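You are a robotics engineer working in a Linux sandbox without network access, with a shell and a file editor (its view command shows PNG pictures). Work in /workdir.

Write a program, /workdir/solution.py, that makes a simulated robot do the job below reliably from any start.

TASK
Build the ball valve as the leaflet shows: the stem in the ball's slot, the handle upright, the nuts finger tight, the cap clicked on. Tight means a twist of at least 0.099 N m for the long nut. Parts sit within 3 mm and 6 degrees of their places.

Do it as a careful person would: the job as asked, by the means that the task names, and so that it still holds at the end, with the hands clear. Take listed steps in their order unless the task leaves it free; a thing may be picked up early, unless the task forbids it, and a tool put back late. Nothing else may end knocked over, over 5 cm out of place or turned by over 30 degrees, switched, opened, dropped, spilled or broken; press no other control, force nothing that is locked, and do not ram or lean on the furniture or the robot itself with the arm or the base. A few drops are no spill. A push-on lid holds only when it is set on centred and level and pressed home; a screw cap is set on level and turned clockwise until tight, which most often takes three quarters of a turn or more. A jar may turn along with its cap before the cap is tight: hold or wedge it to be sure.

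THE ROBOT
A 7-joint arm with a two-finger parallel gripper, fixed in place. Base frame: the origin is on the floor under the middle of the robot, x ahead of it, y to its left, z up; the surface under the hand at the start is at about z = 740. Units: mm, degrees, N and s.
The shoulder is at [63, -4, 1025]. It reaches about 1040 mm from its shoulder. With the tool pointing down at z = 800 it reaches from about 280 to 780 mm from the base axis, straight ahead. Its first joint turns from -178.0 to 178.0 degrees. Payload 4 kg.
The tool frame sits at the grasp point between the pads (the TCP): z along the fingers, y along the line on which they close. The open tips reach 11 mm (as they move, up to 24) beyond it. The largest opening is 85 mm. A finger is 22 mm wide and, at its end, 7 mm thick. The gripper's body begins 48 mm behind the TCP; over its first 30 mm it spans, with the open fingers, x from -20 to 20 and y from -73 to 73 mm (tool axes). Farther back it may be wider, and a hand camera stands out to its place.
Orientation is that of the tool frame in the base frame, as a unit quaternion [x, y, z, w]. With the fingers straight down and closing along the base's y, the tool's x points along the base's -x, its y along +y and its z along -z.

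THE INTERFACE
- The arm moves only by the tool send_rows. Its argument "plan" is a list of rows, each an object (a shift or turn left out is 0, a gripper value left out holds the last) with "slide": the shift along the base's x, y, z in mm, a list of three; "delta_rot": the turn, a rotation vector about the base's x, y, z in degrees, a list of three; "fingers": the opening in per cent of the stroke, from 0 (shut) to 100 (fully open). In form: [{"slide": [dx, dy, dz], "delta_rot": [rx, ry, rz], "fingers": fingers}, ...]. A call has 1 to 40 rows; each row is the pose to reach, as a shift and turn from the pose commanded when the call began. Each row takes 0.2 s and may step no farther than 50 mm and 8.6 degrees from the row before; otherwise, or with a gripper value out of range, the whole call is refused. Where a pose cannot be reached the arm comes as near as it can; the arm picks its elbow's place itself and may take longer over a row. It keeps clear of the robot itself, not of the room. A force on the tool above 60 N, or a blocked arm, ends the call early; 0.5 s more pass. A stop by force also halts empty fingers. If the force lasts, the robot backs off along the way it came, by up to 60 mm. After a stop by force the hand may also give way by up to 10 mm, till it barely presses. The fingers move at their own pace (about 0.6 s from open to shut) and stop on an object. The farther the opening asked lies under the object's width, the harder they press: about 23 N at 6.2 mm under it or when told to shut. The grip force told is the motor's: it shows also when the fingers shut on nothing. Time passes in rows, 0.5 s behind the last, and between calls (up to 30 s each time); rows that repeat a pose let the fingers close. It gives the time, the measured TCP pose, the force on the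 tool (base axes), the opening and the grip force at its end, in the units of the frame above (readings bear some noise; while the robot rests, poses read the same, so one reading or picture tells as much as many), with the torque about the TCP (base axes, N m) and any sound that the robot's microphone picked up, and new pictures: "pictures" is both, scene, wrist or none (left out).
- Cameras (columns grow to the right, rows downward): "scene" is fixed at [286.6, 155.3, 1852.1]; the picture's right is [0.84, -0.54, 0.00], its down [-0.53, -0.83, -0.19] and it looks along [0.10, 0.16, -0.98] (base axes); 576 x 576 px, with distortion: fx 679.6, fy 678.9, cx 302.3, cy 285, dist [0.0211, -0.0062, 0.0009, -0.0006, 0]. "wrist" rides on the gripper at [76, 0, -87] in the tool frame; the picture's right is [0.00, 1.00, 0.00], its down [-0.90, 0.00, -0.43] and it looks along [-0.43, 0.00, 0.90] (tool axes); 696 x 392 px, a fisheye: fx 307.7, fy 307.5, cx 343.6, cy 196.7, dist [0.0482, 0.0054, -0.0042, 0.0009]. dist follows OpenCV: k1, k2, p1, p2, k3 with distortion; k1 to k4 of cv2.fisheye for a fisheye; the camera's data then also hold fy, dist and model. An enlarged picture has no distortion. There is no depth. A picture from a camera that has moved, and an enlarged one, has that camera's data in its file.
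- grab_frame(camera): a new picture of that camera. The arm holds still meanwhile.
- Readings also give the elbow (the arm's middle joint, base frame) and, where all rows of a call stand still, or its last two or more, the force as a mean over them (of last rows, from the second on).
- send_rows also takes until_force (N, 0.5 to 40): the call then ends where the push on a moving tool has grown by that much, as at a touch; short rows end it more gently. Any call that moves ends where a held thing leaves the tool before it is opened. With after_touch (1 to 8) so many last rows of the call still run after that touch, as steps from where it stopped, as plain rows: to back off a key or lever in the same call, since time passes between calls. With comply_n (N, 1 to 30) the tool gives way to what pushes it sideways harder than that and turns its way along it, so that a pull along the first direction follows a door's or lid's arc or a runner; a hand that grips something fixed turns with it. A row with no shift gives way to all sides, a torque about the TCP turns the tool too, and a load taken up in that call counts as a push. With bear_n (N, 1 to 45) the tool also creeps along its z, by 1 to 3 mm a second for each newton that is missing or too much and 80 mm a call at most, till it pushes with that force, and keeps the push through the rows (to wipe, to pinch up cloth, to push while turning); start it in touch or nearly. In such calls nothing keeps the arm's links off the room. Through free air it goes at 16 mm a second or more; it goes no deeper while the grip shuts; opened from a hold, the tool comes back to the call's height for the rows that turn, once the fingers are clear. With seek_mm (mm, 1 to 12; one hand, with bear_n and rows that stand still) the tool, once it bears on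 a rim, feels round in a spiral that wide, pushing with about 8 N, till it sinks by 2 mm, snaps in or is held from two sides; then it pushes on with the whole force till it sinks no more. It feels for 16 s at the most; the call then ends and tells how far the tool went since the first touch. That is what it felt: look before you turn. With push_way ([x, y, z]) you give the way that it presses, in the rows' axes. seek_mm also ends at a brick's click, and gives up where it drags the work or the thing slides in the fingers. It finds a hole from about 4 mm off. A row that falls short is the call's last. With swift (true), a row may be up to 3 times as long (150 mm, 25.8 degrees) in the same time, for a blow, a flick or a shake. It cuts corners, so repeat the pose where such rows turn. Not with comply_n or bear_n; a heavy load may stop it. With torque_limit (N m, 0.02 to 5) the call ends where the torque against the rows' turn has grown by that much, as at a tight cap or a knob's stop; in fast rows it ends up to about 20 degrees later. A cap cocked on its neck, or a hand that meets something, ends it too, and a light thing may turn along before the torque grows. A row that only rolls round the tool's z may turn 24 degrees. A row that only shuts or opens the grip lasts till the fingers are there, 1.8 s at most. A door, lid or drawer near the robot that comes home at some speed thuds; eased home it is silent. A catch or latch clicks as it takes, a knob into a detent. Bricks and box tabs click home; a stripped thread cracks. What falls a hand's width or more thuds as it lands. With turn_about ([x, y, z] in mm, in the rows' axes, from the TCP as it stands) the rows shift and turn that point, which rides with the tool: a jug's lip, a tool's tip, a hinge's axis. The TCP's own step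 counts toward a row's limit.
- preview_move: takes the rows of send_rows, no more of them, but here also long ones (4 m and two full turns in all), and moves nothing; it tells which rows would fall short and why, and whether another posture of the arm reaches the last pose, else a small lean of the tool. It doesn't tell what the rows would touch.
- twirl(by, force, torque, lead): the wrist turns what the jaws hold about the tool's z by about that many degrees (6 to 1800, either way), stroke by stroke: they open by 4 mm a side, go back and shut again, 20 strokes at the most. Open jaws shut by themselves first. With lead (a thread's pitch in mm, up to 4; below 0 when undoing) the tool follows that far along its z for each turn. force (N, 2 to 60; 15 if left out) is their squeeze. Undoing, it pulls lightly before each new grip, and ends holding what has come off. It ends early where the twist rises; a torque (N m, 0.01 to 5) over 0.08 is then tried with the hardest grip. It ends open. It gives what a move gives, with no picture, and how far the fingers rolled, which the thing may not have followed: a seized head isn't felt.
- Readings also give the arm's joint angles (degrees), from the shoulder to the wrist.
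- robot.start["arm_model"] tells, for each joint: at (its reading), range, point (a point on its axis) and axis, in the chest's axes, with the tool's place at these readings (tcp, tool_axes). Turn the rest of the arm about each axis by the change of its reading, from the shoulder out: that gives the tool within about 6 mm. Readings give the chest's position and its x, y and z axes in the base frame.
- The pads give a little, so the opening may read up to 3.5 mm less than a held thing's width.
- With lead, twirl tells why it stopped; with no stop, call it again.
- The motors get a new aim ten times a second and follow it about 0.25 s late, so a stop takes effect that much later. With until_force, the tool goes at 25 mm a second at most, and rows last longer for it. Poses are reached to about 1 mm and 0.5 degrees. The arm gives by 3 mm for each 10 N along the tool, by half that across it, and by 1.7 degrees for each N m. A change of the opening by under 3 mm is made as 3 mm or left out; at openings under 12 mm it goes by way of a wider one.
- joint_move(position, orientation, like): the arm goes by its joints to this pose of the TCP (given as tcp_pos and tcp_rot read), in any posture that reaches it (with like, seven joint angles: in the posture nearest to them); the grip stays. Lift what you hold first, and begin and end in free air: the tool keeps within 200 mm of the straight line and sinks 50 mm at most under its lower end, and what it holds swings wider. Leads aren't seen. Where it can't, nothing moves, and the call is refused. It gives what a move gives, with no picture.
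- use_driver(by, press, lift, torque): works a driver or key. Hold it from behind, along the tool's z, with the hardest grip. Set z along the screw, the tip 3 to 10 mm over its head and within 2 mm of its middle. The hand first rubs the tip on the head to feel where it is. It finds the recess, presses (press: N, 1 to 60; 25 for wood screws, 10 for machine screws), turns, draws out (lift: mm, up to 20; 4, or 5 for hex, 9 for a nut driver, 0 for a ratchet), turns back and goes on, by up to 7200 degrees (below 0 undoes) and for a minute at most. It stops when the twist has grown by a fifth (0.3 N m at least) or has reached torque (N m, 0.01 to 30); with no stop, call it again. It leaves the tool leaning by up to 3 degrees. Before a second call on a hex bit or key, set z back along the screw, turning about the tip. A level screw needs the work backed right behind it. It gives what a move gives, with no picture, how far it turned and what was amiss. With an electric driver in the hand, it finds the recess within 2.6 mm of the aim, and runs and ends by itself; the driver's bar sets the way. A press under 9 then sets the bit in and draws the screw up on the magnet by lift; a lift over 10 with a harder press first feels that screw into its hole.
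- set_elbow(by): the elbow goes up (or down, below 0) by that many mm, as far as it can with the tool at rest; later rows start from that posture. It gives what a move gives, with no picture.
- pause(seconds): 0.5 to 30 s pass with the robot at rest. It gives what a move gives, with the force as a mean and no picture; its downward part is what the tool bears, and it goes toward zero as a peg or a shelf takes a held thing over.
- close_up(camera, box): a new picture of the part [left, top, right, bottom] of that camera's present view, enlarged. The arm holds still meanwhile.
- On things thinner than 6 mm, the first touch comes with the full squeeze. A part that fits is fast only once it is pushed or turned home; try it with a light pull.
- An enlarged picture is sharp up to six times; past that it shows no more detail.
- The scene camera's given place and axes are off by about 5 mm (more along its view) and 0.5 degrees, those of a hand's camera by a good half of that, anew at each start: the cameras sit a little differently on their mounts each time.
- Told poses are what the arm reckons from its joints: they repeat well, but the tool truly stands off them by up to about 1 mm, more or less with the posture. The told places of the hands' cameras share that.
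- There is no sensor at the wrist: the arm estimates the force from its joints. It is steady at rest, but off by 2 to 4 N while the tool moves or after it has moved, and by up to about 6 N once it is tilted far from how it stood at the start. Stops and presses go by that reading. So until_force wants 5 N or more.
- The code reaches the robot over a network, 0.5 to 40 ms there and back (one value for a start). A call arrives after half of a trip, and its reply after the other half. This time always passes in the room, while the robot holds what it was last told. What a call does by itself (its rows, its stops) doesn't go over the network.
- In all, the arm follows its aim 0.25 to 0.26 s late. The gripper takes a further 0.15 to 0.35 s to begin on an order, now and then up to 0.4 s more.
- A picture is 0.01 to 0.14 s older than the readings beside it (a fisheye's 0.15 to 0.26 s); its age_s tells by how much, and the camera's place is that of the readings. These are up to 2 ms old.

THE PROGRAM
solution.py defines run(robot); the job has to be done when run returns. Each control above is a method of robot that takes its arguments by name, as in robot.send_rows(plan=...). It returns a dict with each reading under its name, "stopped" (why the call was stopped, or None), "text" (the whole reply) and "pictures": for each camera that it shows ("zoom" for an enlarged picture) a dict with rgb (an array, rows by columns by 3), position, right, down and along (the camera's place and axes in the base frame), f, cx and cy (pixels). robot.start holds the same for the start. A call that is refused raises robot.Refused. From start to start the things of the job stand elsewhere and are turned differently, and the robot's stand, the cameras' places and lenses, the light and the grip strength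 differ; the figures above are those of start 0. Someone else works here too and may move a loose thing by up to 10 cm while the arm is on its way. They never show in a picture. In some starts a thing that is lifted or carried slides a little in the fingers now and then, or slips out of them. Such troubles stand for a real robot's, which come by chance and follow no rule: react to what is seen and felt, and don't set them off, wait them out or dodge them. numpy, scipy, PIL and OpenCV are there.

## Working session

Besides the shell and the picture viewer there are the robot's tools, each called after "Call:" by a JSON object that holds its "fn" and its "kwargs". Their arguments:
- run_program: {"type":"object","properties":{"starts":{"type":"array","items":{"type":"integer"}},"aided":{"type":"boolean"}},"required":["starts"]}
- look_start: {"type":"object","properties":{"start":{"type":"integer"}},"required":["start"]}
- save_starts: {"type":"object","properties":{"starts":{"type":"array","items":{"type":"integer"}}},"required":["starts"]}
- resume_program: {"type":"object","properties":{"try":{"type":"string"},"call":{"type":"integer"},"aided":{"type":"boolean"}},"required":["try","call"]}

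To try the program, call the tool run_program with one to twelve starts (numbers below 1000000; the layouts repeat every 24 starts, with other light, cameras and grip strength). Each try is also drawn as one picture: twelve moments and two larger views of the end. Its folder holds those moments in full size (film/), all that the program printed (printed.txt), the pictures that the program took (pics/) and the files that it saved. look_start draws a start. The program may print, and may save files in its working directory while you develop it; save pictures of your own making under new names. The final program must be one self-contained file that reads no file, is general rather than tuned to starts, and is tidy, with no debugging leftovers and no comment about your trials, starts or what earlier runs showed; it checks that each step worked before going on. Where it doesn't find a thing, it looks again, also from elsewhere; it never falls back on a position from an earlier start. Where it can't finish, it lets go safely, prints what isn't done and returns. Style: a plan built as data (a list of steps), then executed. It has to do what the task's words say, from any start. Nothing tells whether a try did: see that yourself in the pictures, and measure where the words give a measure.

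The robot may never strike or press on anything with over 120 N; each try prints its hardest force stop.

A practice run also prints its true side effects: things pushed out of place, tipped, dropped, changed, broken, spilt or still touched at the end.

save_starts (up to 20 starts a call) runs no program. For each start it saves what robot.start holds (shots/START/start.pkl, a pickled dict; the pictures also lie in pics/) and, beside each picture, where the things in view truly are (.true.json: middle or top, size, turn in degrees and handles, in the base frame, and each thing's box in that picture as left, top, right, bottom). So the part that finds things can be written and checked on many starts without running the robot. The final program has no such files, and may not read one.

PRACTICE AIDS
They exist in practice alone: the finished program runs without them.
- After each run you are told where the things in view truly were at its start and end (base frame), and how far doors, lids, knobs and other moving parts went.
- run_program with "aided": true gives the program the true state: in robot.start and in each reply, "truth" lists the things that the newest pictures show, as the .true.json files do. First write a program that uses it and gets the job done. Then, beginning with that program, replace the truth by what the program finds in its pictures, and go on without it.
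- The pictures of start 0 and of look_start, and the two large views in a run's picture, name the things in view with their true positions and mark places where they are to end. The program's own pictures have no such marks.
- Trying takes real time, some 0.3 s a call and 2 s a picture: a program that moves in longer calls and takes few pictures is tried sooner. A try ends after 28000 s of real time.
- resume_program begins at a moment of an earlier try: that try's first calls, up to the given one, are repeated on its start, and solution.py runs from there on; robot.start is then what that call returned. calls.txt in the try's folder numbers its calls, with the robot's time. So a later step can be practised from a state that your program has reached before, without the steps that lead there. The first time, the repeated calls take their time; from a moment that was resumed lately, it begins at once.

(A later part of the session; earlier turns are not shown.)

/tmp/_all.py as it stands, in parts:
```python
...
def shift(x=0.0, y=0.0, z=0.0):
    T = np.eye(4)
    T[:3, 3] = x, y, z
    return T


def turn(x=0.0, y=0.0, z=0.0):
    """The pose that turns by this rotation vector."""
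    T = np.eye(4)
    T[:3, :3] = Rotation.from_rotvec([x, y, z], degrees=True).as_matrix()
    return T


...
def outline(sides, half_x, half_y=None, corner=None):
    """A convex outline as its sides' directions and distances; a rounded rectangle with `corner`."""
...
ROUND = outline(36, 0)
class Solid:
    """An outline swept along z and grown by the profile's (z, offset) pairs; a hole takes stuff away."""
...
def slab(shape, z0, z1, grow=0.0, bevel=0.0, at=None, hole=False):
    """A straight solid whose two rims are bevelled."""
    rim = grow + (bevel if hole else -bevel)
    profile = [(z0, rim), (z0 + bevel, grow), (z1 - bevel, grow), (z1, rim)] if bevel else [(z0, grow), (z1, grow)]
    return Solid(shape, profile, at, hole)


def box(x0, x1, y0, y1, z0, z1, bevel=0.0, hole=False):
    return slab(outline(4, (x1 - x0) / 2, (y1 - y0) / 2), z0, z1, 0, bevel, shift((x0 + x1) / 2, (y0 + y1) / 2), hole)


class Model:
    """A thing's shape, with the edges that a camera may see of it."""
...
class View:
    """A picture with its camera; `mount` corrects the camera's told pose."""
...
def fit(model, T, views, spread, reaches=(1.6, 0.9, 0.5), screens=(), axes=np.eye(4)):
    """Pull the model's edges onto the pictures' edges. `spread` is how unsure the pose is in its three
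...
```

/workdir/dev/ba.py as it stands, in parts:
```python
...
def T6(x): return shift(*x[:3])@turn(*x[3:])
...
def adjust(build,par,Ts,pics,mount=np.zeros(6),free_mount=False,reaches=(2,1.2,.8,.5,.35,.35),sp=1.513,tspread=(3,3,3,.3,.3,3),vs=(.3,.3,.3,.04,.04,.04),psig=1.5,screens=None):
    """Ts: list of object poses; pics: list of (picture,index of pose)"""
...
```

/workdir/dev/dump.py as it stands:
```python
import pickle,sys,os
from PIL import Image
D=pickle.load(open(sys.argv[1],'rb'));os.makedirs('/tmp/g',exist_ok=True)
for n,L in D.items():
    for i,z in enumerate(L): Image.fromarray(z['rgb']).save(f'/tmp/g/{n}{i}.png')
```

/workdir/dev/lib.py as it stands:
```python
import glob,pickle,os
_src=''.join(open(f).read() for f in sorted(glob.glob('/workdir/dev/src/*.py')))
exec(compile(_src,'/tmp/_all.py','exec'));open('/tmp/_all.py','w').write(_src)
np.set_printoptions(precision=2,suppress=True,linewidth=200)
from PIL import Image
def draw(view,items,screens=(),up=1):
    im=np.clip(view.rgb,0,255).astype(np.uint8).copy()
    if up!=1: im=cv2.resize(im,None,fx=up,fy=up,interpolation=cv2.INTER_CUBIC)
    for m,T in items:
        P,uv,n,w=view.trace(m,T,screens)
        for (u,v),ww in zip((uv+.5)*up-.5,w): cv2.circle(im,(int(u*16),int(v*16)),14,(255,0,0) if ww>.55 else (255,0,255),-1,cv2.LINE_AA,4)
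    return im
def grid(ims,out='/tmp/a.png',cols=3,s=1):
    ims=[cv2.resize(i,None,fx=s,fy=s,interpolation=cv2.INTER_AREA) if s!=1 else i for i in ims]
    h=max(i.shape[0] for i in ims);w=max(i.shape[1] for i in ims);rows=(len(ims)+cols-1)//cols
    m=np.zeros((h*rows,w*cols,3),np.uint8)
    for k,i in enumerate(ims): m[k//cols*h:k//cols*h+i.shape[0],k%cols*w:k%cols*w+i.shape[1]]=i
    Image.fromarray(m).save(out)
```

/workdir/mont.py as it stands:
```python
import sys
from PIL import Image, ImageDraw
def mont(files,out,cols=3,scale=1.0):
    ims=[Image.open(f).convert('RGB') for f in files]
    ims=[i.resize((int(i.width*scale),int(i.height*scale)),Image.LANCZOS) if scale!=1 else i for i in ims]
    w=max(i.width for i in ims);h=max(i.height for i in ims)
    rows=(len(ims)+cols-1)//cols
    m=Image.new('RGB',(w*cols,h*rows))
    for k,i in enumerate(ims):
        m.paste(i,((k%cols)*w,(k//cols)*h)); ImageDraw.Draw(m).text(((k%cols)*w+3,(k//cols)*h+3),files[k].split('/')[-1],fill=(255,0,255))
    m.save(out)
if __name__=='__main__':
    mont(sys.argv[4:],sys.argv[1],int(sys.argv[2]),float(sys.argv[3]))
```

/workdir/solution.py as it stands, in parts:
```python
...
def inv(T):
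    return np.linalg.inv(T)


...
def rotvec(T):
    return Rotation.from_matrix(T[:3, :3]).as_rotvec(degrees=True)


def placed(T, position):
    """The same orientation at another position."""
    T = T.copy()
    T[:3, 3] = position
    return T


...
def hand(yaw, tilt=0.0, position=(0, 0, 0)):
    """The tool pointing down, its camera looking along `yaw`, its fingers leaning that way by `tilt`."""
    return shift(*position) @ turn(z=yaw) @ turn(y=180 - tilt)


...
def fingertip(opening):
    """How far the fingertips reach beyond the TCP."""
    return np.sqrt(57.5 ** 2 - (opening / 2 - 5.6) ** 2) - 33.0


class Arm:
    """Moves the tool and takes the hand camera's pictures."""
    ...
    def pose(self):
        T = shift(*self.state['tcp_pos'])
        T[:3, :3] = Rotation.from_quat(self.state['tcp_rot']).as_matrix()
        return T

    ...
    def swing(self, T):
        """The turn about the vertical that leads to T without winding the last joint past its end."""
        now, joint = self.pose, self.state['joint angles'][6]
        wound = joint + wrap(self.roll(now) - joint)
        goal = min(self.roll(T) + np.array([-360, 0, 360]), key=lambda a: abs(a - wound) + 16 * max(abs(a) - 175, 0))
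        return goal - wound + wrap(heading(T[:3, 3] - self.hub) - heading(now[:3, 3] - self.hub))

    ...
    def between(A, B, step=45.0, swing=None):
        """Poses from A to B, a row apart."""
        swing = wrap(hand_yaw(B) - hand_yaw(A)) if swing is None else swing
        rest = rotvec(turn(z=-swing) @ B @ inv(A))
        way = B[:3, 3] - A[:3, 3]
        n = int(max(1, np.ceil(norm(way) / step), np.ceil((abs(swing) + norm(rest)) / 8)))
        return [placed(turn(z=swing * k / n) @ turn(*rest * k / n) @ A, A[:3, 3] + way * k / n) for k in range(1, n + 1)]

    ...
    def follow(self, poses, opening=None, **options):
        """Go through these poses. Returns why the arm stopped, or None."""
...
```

View /tmp/a.png

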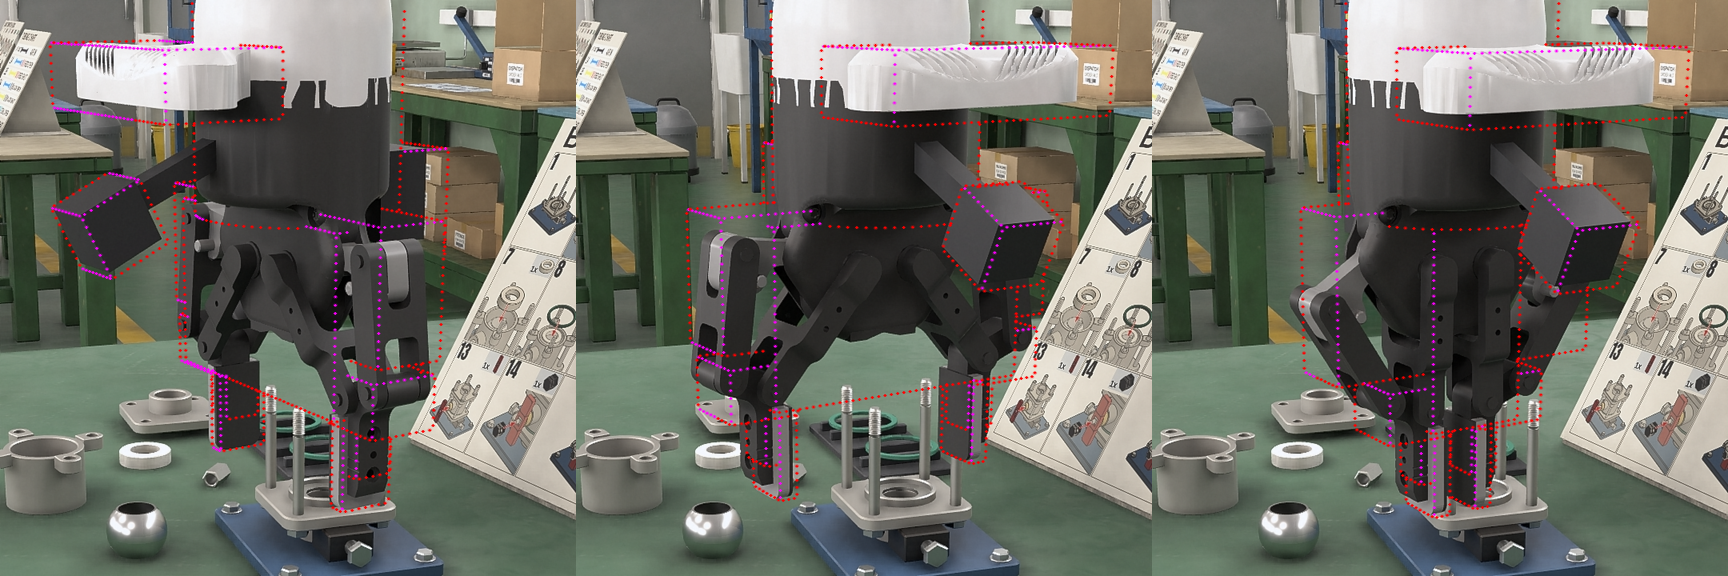

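View /tmp/b.png

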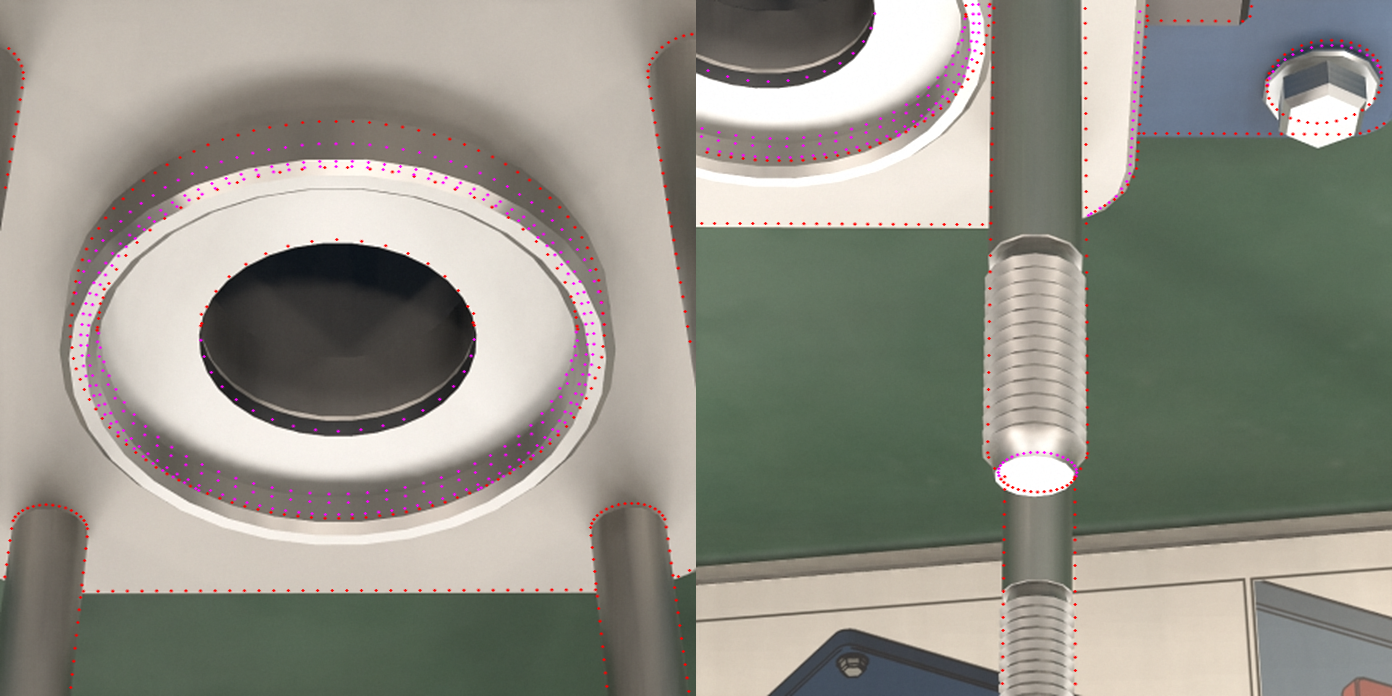

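```bash
cd /workdir/dev; cat > t2.py <<'E'
from ba import *
D=pickle.load(open('geo13.pkl','rb'));m=pickle.load(open('m13.pkl','rb'))
def build(p):
    return [slab(outline(16,p.px,p.py,p.pc),0,p.ph,0,.6),
    slab(outline(16,p.fx,p.fx,p.fc),p.f0,p.f1,0,.8),
    *[Solid(ROUND,[(p.f1,p.sr),(p.s0,p.sr),(p.s0+.5,p.st),(p.s1,p.st),(p.s2,p.sr2)],shift(x*p.s,y*p.s)) for x in(-1,1) for y in(-1,1)],
    *[slab(ROUND,p.ph,p.wh,p.wr,at=shift(x*p.bx,y*p.by)) for x in(-1,1) for y in(-1,1)],
    *[box(*sorted((s*16,s*p.jx)),-p.jy,p.jy,p.ph,p.jh) for s in(-1,1)],
    Solid(ROUND,[(p.f1,p.gr),(p.g2-p.gb,p.gr),(p.g2,p.gr-p.gb)]),
    Solid(ROUND,[(20,p.br),(p.rf,p.br),(p.rf+.01,p.rr),(p.g2-p.rb,p.rr),(p.g2,p.rr+p.rb)],hole=True)]
par=dict(px=76,py=58,pc=6,ph=10,fx=40,fc=12,f0=29.3,f1=38.1,sr=3.75,s0=94,st=3.95,s1=109.3,s2=111,sr2=3,s=29,wh=11,wr=7.3,bx=65,by=47,jx=52,jy=16,jh=28.4,gr=24.5,g2=44.3,gb=.8,rb=1,br=12.2,rf=40,rr=21.4)
M,P,m,TT,views,dv=adjust(build,par,[shift(515.2,49.2,740)@turn(z=-90.1)],[(z,0) for z in D['fix']+D['spig']+D['stud']],m,free_mount=True,reaches=(1,.5,.4,.3,.3),tspread=(3,3,.01,.1,.1,3),psig=.7)
pickle.dump(m,open('m13.pkl','wb'))
grid([draw(v,[(M,TT[0])]) for v in views[-2:]],'/tmp/b.png',cols=2)
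D=pickle.load(open('geo4.pkl','rb'))
M,P,m,TT,views,dv=adjust(build,P,[shift(329.3,469.9,740)@turn(z=-44.9)],[(z,0) for z in D['fix']],free_mount=True,reaches=(3,2,1,.5,.4,.3,.3),tspread=(3,3,1,.1,.1,3),psig=.01)
pickle.dump(m,open('m4.pkl','wb'));print(dv[:,:3].T)
E
python3 t2.py | cut -c1-600; python3 dump.py geo13.pkl; cd ..; python3 mont.py /tmp/a.png 4 0.62 /tmp/g/body[123].png /tmp/g/end1.png /tmp/g/ball[034].png /tmp/g/stem[2].png /tmp/g/stem[013].png /tmp/g/handle1.png
```

```text
px=76.00(0.09) py=58.08(0.07) pc=6.39(0.11) ph=9.64(0.12) fx=40.03(0.05) fc=11.85(0.11) f0=28.91(0.11) f1=37.83(0.10) sr=3.74(0.01) s0=92.05(0.15) st=3.94(0.01) s1=108.74(0.17) s2=110.94(0.14) sr2=2.95(0.02) s=29.03(0.03) wh=10.46(0.13) wr=7.24(0.02) bx=65.12(0.08) by=47.12(0.06) jx=52.00(0.07) jy=16.01(0.04) jh=28.09(0.15) gr=24.58(0.03) g2=43.90(0.10) gb=0.98(0.03) rb=0.96(0.03) br=12.33(0.04) rf=39.84(0.12) rr=21.25(0.03)
mount [-0.14  0.58  4.26  0.04  0.2   0.21] [0.11 0.11 0.36 0.02 0.02 0.03]
pose [515.29  49.18 740.  ] [ -0.08   0.02 -90.11]
agree [0.72 0.63 0.74 0.54 0.72 0.75 0.74 0.7  0.7  0.73 0.73 0.74 0.85 0.81]
px=76.00(0.01) py=58.08(0.01) pc=6.39(0.01) ph=9.64(0.01) fx=40.04(0.01) fc=11.85(0.01) f0=28.90(0.01) f1=37.83(0.01) sr=3.74(0.01) s0=92.04(0.01) st=3.96(0.01) s1=108.74(0.01) s2=110.94(0.01) sr2=2.95(0.01) s=29.02(0.01) wh=10.46(0.01) wr=7.24(0.01) bx=65.12(0.01) by=47.12(0.01) jx=52.00(0.01) jy=16.01(0.01) jh=28.09(0.01) gr=24.58(0.01) g2=43.90(0.01) gb=0.98(0.01) rb=0.96(0.01) br=12.32(0.01) rf=39.84(0.01) rr=21.24(0.01)
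mount [-0.04 -0.75  2.84  0.04 -0.11 -0.03] [0.12 0.13 0.26 0.02 0.02 0.04]
pose [329.34 469.86 739.96] [  0.01  -0.05 -44.88]
agree [0.7  0.71 0.71 0.71 0.68 0.72 0.67 0.72 0.7  0.69 0.64]
[[-0.48  0.24  0.07 -0.07 -0.12  0.05 -0.04  0.01  0.32  0.09 -0.07]
 [-0.06 -0.14 -0.15  0.06  0.06  0.18  0.06  0.05 -0.12  0.16 -0.09]
 [-0.1   0.01 -0.06  0.09 -0.01  0.06 -0.04  0.38 -0.42  0.23 -0.11]]
```

View /tmp/a.png

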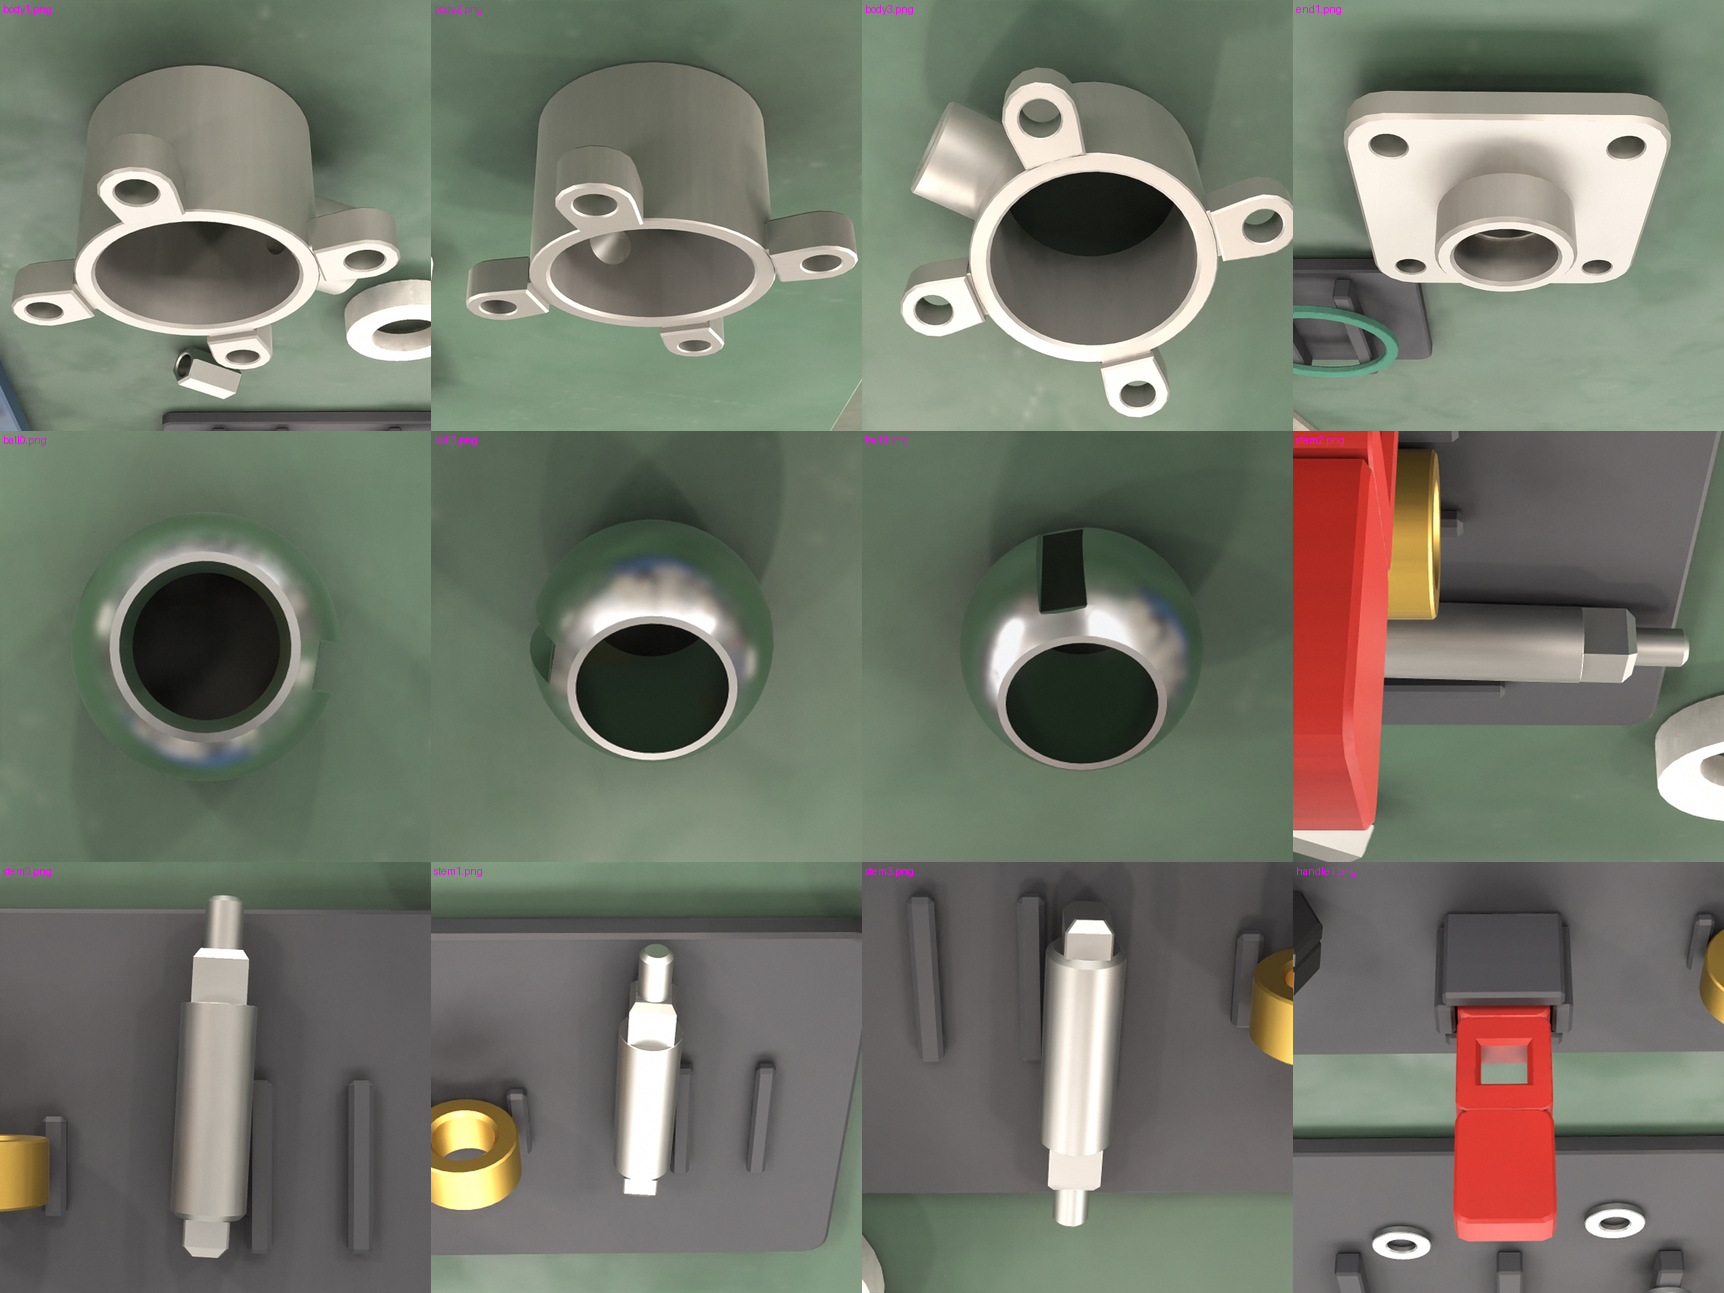

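```bash
cd /workdir/dev; cat > t4.py <<'E'
from ba import *
import sys
D4=pickle.load(open('geo4.pkl','rb'));m4=pickle.load(open('m4.pkl','rb'))
D13=pickle.load(open('geo13.pkl','rb'));m13=pickle.load(open('m13.pkl','rb'))
ST=[(x*29,y*29) for x in(-1,1) for y in(-1,1)]
OUT=turn(x=90)
ims=[]
def go(name,build,par,T,D,key,m,show,ts=(2,2,.01,.05,.05,5),sp=.813,psig=.7,reaches=(2,1.3,.8,.5,.35,.25,.25)):
    print('==',name)
    # first place the rough model, then refine
    class A:
        def __init__(s,d): s.__dict__.update(d)
    M=Model(build(A(par)),sp);vs=[View(z,T6(m)) for z in D[key]]
    M,P,_,TT,views,dv=adjust(build,par,[T],[(z,0) for z in D[key]],m,reaches=(3,2,1.3,.8),tspread=ts,psig=.001,sp=sp,vs=(.4,.4,.4,.02,.02,.02)) if 0 else (None,)*6
    T,_=fit(Model(build(A(par)),sp),T,vs,ts,(3,2,1))
    M,P,_,TT,views,dv=adjust(build,par,[T],[(z,0) for z in D[key]],m,reaches=reaches,tspread=ts,psig=psig,sp=sp,vs=(.35,.35,.35,.02,.02,.02))
    for i in show: ims.append(draw(views[i],[(M,TT[0])]))
w=sys.argv[1:]
if 'seal' in w: go('seal',lambda p:[slab(ROUND,0,p.h,p.ro),slab(ROUND,0,p.h,p.ri,hole=True)],dict(h=3,ro=29,ri=25),shift(248,639,754),D4,'seal',m4,[2],ts=(2,2,.3,.05,.05,.01))
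if 'seat' in w:
    b=lambda p:[slab(ROUND,0,p.h,p.ro,.5),Solid(ROUND,[(0,p.ri),(p.z1,p.ri),(p.z1+.01,p.r1),(p.h,p.r2)],hole=True)]
    par=dict(h=11,ro=20.6,ri=12,z1=7,r1=13.5,r2=18)
    go('seat',b,par,shift(221,300,740),D4,'seatup',m4,[1]);go('seat',b,par,shift(193,568,751)@turn(x=180),D4,'seatdn',m4,[],ts=(2,2,.3,.05,.05,.01))
if 'ball' in w:
    def b(p):
        z=np.linspace(-1,1,13)*np.arcsin(p.h/p.r)
        return [Solid(ROUND,np.stack([p.r*np.sin(z),p.r*np.cos(z)],1)),slab(ROUND,-p.h,p.h,p.ri,hole=True),box(-p.w,p.w,-25,-p.d,-16,16,hole=True),
           ]
    go('ball',b,dict(r=20.6,h=15.8,ri=12,w=4,d=17),shift(390,83,756)@turn(z=170),D13,'ball',m13,[0,4],ts=(2,2,.3,.05,.05,5))
if 'body' in w:
    def b(p):
        return [slab(ROUND,0,p.h,p.ro),*[s for k in range(4) for s in (slab(ROUND,p.l0,p.l1,p.lr,.5,turn(z=45+90*k)@shift(41.01)),slab(outline(4,6,p.lr),p.l0,p.l1,0,.5,turn(z=45+90*k)@shift(35)))],
          slab(ROUND,20,p.bl,p.br,.7,shift(z=p.bz)@OUT),slab(ROUND,0,p.h,p.ri,1,hole=True),slab(ROUND,20,p.bl,p.hr,.8,shift(z=p.bz)@OUT,hole=True),*[slab(ROUND,p.l0,p.l1,p.lh,.5,shift(x,y),hole=True) for x,y in ST]]
    par=dict(h=46,ro=29.3,l0=38,l1=46,lr=8,bl=46,br=11,bz=23,ri=25,hr=6.3,lh=4.5)
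    go('body',b,par,shift(348,588,740)@turn(z=28)@shift(0,4.5),D4,'body',m4,[2]);go('body',b,par,shift(351,209,740)@turn(z=152)@shift(0,4.5),D13,'body',m13,[3])
if 'end' in w:
    b=lambda p:[slab(outline(16,p.f,p.f,12),p.f0,p.f1,0,.8),slab(ROUND,p.f1-2,p.h,p.ro,.8),slab(ROUND,0,p.f0+1,24.6),slab(ROUND,p.f1,p.h,p.ri,.6,hole=True),*[slab(ROUND,p.f0,p.f1,p.lh,.5,shift(x,y),hole=True) for x,y in ST]]
    go('end',b,dict(f=40,f0=6,f1=15,h=29,ro=17,ri=13,lh=4.5),shift(490,373,740)@turn(z=-1),D13,'end',m13,[1])
if 'stem' in w:
    b=lambda p:[Solid(outline(4,p.tw,p.th),[(0,-1.2),(1.5,0),(p.t1,0)]),Solid(ROUND,[(p.t1,p.r-.7),(p.t1+.7,p.r),(p.s1,p.r)]),Solid(outline(4,p.q),[(p.s1,0),(p.q1-1.3,0),(p.q1,-1)]),Solid(ROUND,[(p.q1,p.pr),(p.L-.8,p.pr),(p.L,p.pr-.8)])]
    par=dict(tw=3.3,th=4.5,t1=6,r=6,s1=39.5,q=4.3,q1=48,pr=2.7,L=56)
    go('stem',b,par,shift(366,285,752)@turn(z=-45)@OUT@shift(z=-28),D4,'stem',m4,[1,4],ts=(2,2,.5,.3,.3,5),sp=.513,reaches=(1.3,.8,.5,.35,.25,.25));go('stem',b,par,shift(400,-123,752)@turn(z=-93)@OUT@shift(z=-28),D13,'stem',m13,[],ts=(2,2,.5,3,3,5),sp=.513,reaches=(1.3,.8,.5,.35,.25,.25))
if 'ring' in w: go('ring',lambda p:[slab(ROUND,-p.h,p.h,p.ro,.5),slab(ROUND,-p.h,p.h,p.ri,.8,hole=True)],dict(h=5,ro=11,ri=6.4),shift(406,252,757)@turn(z=-45)@OUT,D4,'ring',m4,[2],ts=(2,2,.5,.3,.3,5),sp=.513,reaches=(1.3,.8,.5,.35,.25,.25))
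if 'handle' in w:
    b=lambda p:[slab(outline(8,p.w,p.l,1.5),-p.t,p.t,0,.8),Solid(outline(4,p.q),[(-p.t,p.b),(-p.t+p.b,0),(p.t-p.b,0),(p.t,p.b)],hole=True)]
    go('handle',b,dict(w=9,l=34.5,t=4,q=4.7,b=1.2),shift(415,-211,780.5)@turn(z=-90)@OUT,D13,'handle',m13,[1],ts=(2,2,.2,2,2,5),sp=.613,reaches=(1.3,.8,.5,.35,.25,.25))
if 'cap' in w:
    b=lambda p:[Solid(outline(6,p.a),[(0,-.6),(.6,0),(p.g-.7,0),(p.g,-.7),(p.g+.7,0),(p.L-.8,0),(p.L,-.8)],turn(z=30)),Solid(ROUND,[(0,p.r+.8),(.8,p.r),(9,p.r)],hole=True)]
    go('cap',b,dict(a=8,g=10,L=15,r=3),shift(472,175,754)@turn(z=-39)@OUT@shift(z=-7.5),D4,'cap',m4,[0,4],ts=(2,2,.5,.3,.3,5),sp=.513,reaches=(1.3,.8,.5,.35,.25,.25))
if 'wash' in w: go('wash',lambda p:[slab(ROUND,-p.h,p.h,p.ro,.3),slab(ROUND,-p.h,p.h,p.ri,.5,hole=True)],dict(h=1,ro=8.5,ri=4.4),shift(559,332,755),D4,'wash',m4,[2],ts=(2,2,.5,.3,.3,.01),sp=.513,reaches=(1.3,.8,.5,.35,.25,.25))
if 'nut' in w: go('nut',lambda p:[slab(outline(6,p.a),-p.h,p.h,0,.7,turn(z=30)),slab(ROUND,-p.h,p.h,p.ri,.9,hole=True)],dict(h=12,a=6.5,ri=4.2),shift(542,289,752.5)@turn(z=160)@OUT,D4,'nut',m4,[0,2],ts=(2,2,.5,.3,.3,5),sp=.513,reaches=(1.3,.8,.5,.35,.25,.25))
grid(ims,cols=4,s=.68)
E
python3 t4.py seal seat ball body end | cut -c1-400
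```

```text
== seal
h=2.27(0.10) ro=29.45(0.05) ri=24.93(0.05)
pose [248.5 638.9 754.3] [ 0.01 -0.03 -0.  ]
agree [0.9  0.91 0.9 ]
== seat
h=10.85(0.08) ro=20.93(0.04) ri=12.36(0.04) z1=6.88(0.09) r1=13.50(0.13) r2=17.88(0.06)
pose [221.65 299.32 740.  ] [0.01 0.   1.64]
agree [0.77 0.79 0.8 ]
== seat
h=10.89(0.11) ro=20.84(0.05) ri=12.32(0.04) z1=6.98(0.11) r1=12.52(0.31) r2=18.09(0.32)
pose [193.51 567.3  751.48] [-180.      0.     -0.01]
agree [0.85 0.87 0.88]
== ball
r=20.70(0.03) h=16.57(0.04) ri=12.40(0.03) w=3.69(0.14) d=16.58(0.26)
pose [390.8   82.02 755.59] [  0.     0.02 170.18]
agree [0.69 0.71 0.75 0.66 0.65]
== body
h=43.70(0.09) ro=29.82(0.04) l0=35.83(0.12) l1=45.67(0.08) lr=8.18(0.03) bl=45.98(0.05) br=12.44(0.06) bz=21.91(0.14) ri=24.87(0.03) hr=6.42(0.25) lh=4.53(0.03)
pose [346.86 591.29 740.  ] [ 0.   -0.02 28.31]
agree [0.66 0.67 0.61]
== body
h=43.60(0.08) ro=29.79(0.03) l0=35.82(0.09) l1=45.59(0.07) lr=8.19(0.02) bl=45.96(0.05) br=12.46(0.04) bz=21.79(0.11) ri=24.92(0.02) hr=6.40(0.12) lh=4.55(0.02)
pose [349.59 204.88 740.  ] [  0.04   0.06 152.11]
agree [0.7  0.67 0.68 0.64 0.66]
== end
f=39.96(0.03) f0=6.31(0.18) f1=15.16(0.17) h=28.74(0.18) ro=18.12(0.04) ri=13.61(0.04) lh=4.42(0.02)
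pose [490.73 372.75 740.  ] [-0.02  0.03 -0.81]
agree [0.71 0.66 0.66 0.66 0.66]
```

View /tmp/a.png

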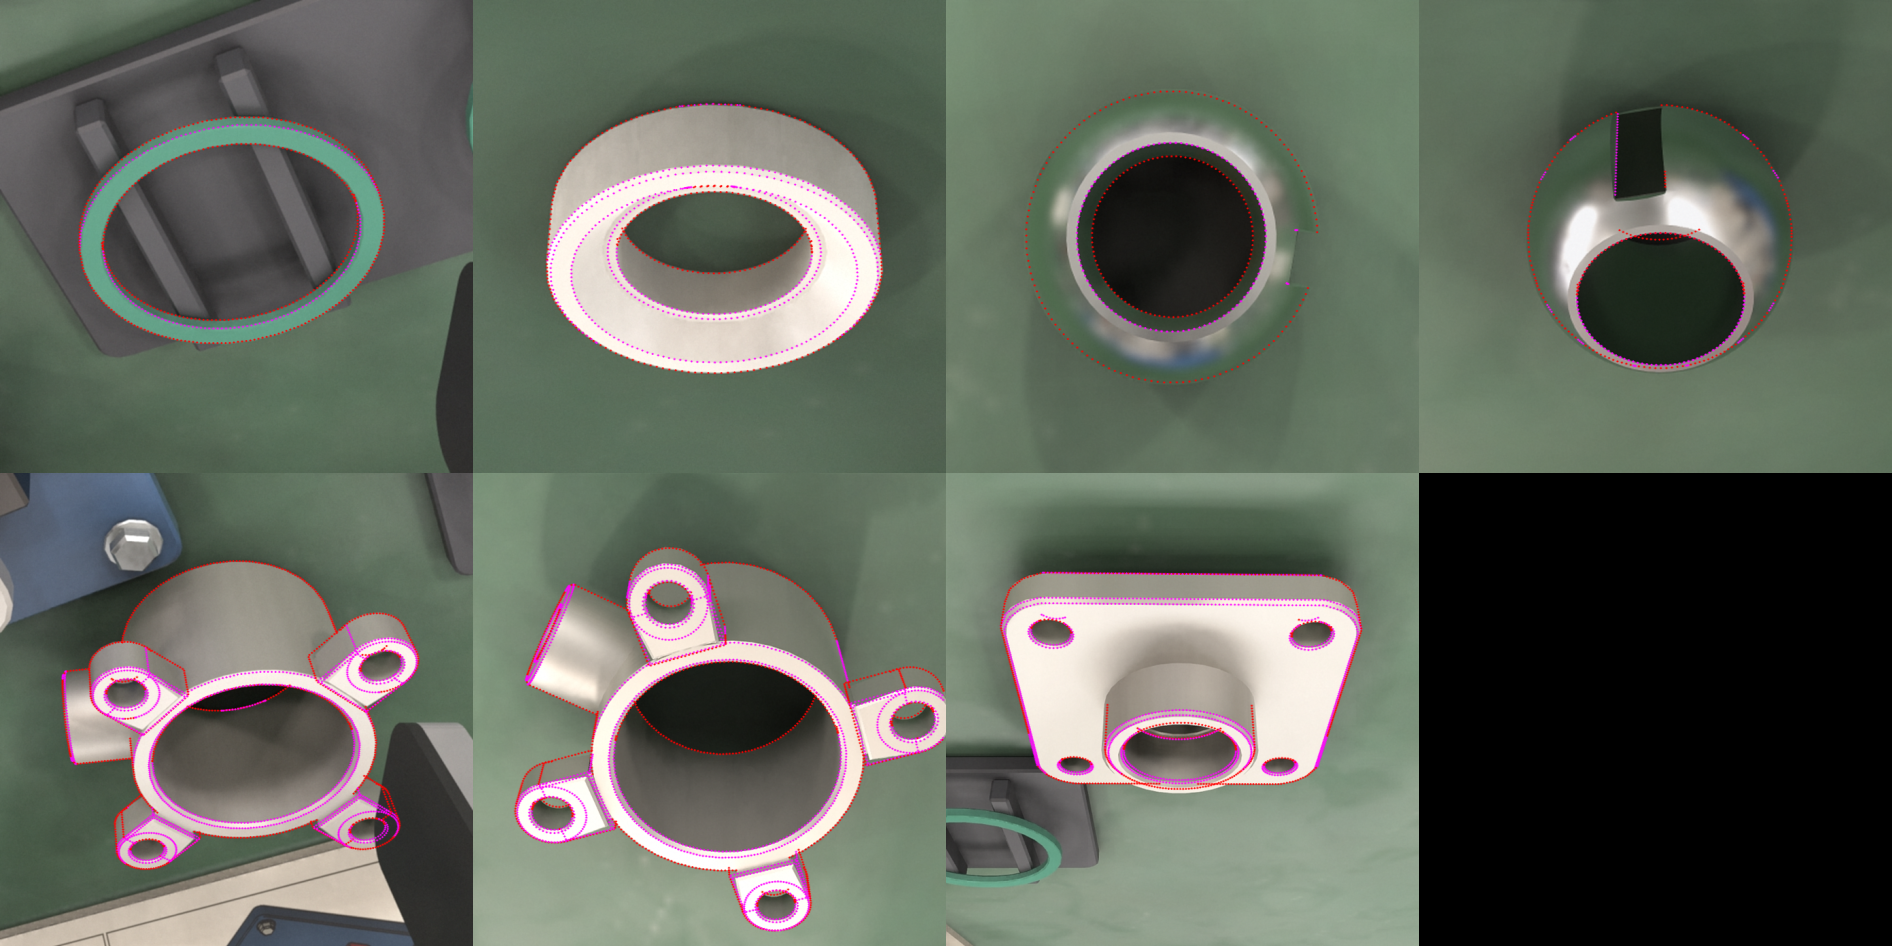

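```bash
cd /workdir/dev; python3 - <<'E'
s=open('t4.py').read()
s=s.replace("dict(f=40,f0=6,f1=15,h=29,ro=17,ri=13,lh=4.5),shift(490,373,740)@turn(z=-1),D13,'end',m13,[1])","dict(f=40,f0=6,f1=15,h=29.6,ro=18.3,ri=14,lh=4.5),shift(132,464,740)@turn(z=-89),D4,'end',m4,[2],reaches=(.8,.5,.35,.25,.25))")
open('t4.py','w').write(s)
E
python3 t4.py end stem ring handle cap wash nut | cut -c1-400
```

```text
== end
f=39.97(0.05) f0=6.27(0.23) f1=15.12(0.22) h=29.36(0.21) ro=18.89(0.04) ri=13.86(0.04) lh=4.38(0.03)
pose [132.37 463.24 740.  ] [  0.01   0.   -89.33]
agree [0.72 0.71 0.75]
== stem
tw=3.31(0.07) th=4.73(0.12) t1=5.77(0.09) r=6.02(0.02) s1=39.33(0.11) q=4.29(0.04) q1=47.77(0.11) pr=2.82(0.08) L=56.31(0.13)
pose [386.05 304.62 751.67] [ 84.94 -35.13 -35.08]
agree [0.74 0.76 0.67 0.76 0.69]
== stem
tw=3.44(0.06) th=4.53(0.16) t1=5.80(0.10) r=6.02(0.03) s1=39.26(0.12) q=4.28(0.03) q1=47.74(0.12) pr=3.00(0.05) L=56.19(0.13)
pose [ 428.23 -124.22  751.66] [ 69.32 -70.5  -73.03]
agree [0.8  0.71 0.58 0.63 0.8 ]
== ring
h=5.07(0.02) ro=10.97(0.03) ri=6.37(0.05)
pose [406.46 251.1  756.54] [ 84.93 -35.14 -35.13]
agree [0.86 0.82 0.87 0.77 0.87]
== handle
w=9.23(0.03) l=34.66(0.12) t=4.10(0.02) q=4.54(0.07) b=1.03(0.09)
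pose [ 415.15 -211.39  780.73] [ 69.22 -69.45 -69.32]
agree [0.8  0.58 0.65 0.56 0.59]
== cap
a=7.98(0.03) g=9.31(0.07) L=14.87(0.07) r=3.25(0.12)
pose [477.22 180.09 754.04] [ 86.08 -30.8  -30.71]
agree [0.65 0.38 0.84 0.73 0.81]
== wash
h=0.35(0.09) ro=9.00(0.04) ri=4.34(0.07)
pose [558.61 331.88 755.69] [0.01 0.05 0.  ]
agree [0.88 0.94 0.87]
== nut
h=11.97(0.19) a=6.76(0.14) ri=3.70(0.25)
pose [543.27 290.88 751.63] [ 11.55 121.47 121.66]
agree [0.11 0.05 0.15]
```

View /tmp/a.png

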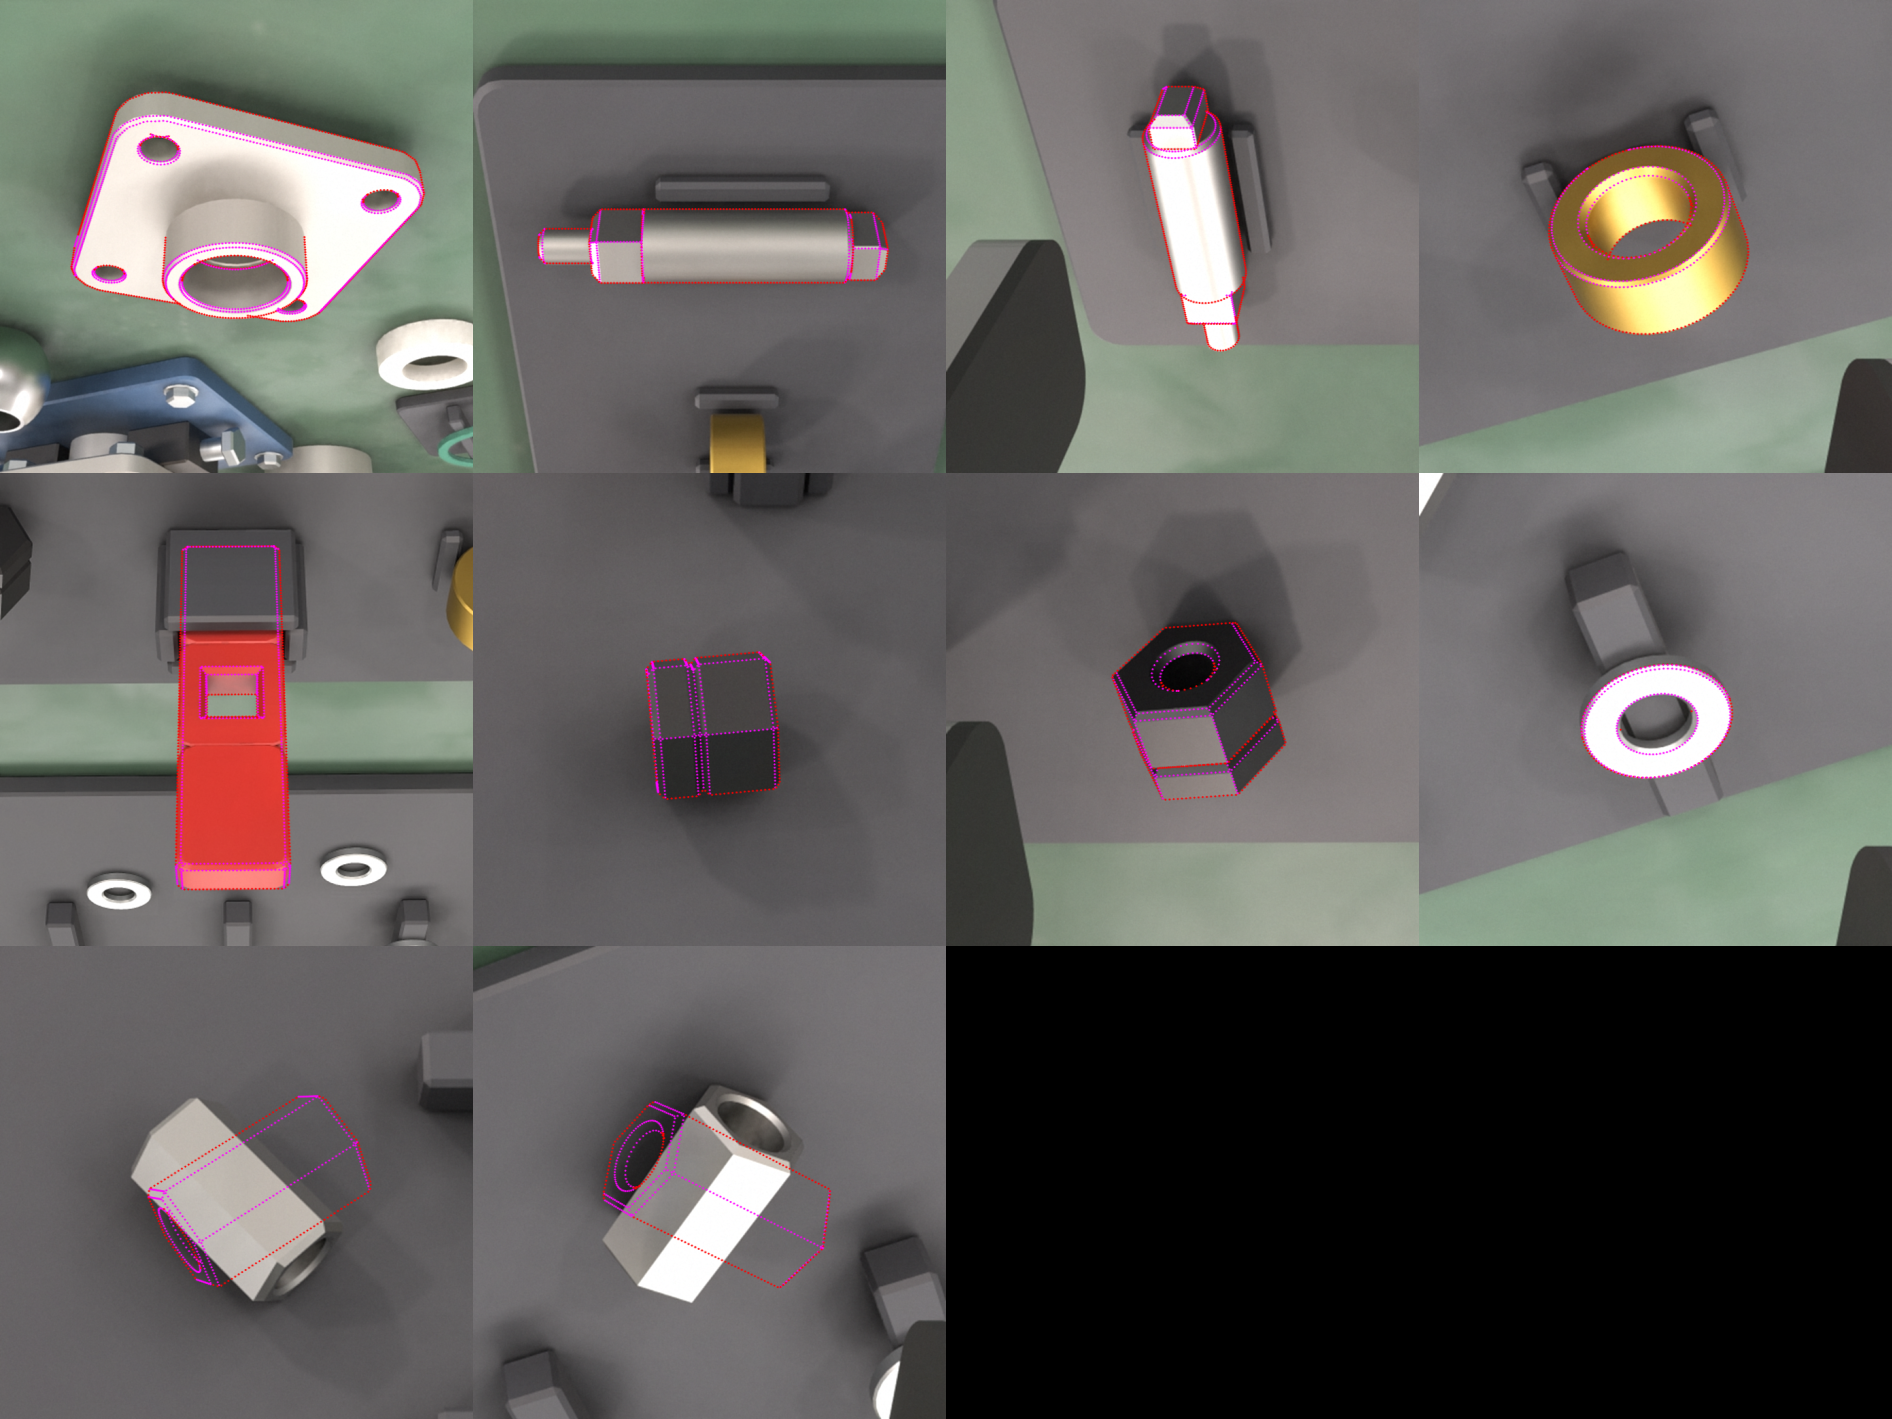

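```bash
cd /workdir
cd dev; cat > e4.py <<'E'

def run(robot):
    a=Arm(robot);np.set_printoptions(precision=2,suppress=True)
    T=hand(0,0,[330,330,800]);a.follow(a.between(a.pose,placed(T,[330,330,950]),swing=a.swing(T)));a.go(T,opening=25)
    c=np.zeros(3);p0=a.pose[:3,3].copy()
    def mv(d,n=1,hold=0,**k):
        nonlocal c
        rows=[{'slide':list(np.array(d,float)*(i+1)/n)} for i in range(n)];rows+=rows[-1:]*hold
        a.state=robot.send_rows(plan=rows,**k);c=c+d
        print(d,n,hold,k,'err',a.pose[:3,3]-p0-c,rotvec(a.pose@inv(T)),'F',a.force,a.state['stopped'],a.state['t'])
    for d in ([0,0,0],[0,0,0],[.2,0,0],[.2,0,0],[.2,0,0],[.5,0,0],[0,.5,0],[0,0,.5],[1,0,0],[-1,0,0],[1,0,0],[-1,0,0],[0,0,0]): mv(d)
    mv([0,0,0],1,5);a.state=robot.pause(seconds=2);print(a.pose[:3,3]-p0-c)
    for i in range(4): mv([0,0,-5],5)
    mv([0,0,-25],25,until_force=5);print(a.state['text'][:600]);print(a.pose[:3,3],fingertip(a.opening))
    p0=a.pose[:3,3].copy();c=np.zeros(3)
    for d in ([0,0,0],[0,0,-1],[0,0,-1],[0,0,-1],[0,0,1],[0,0,1],[0,0,1],[0,0,1],[0,0,1],[0,0,1]): mv(d,1,2)
    mv([0,0,-10],5,until_force=8);print(a.pose[:3,3]);mv([0,0,30])
    print(robot.preview_move(plan=[{'slide':[500,500,0]}]))
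    print(robot.preview_move(plan=[{'slide':[0,0,50]},{'slide':[0,0,50],'delta_rot':[0,0,-200]}]))
E
cat src/*.py e4.py > ../solution.py
```

```text
(no output)
```

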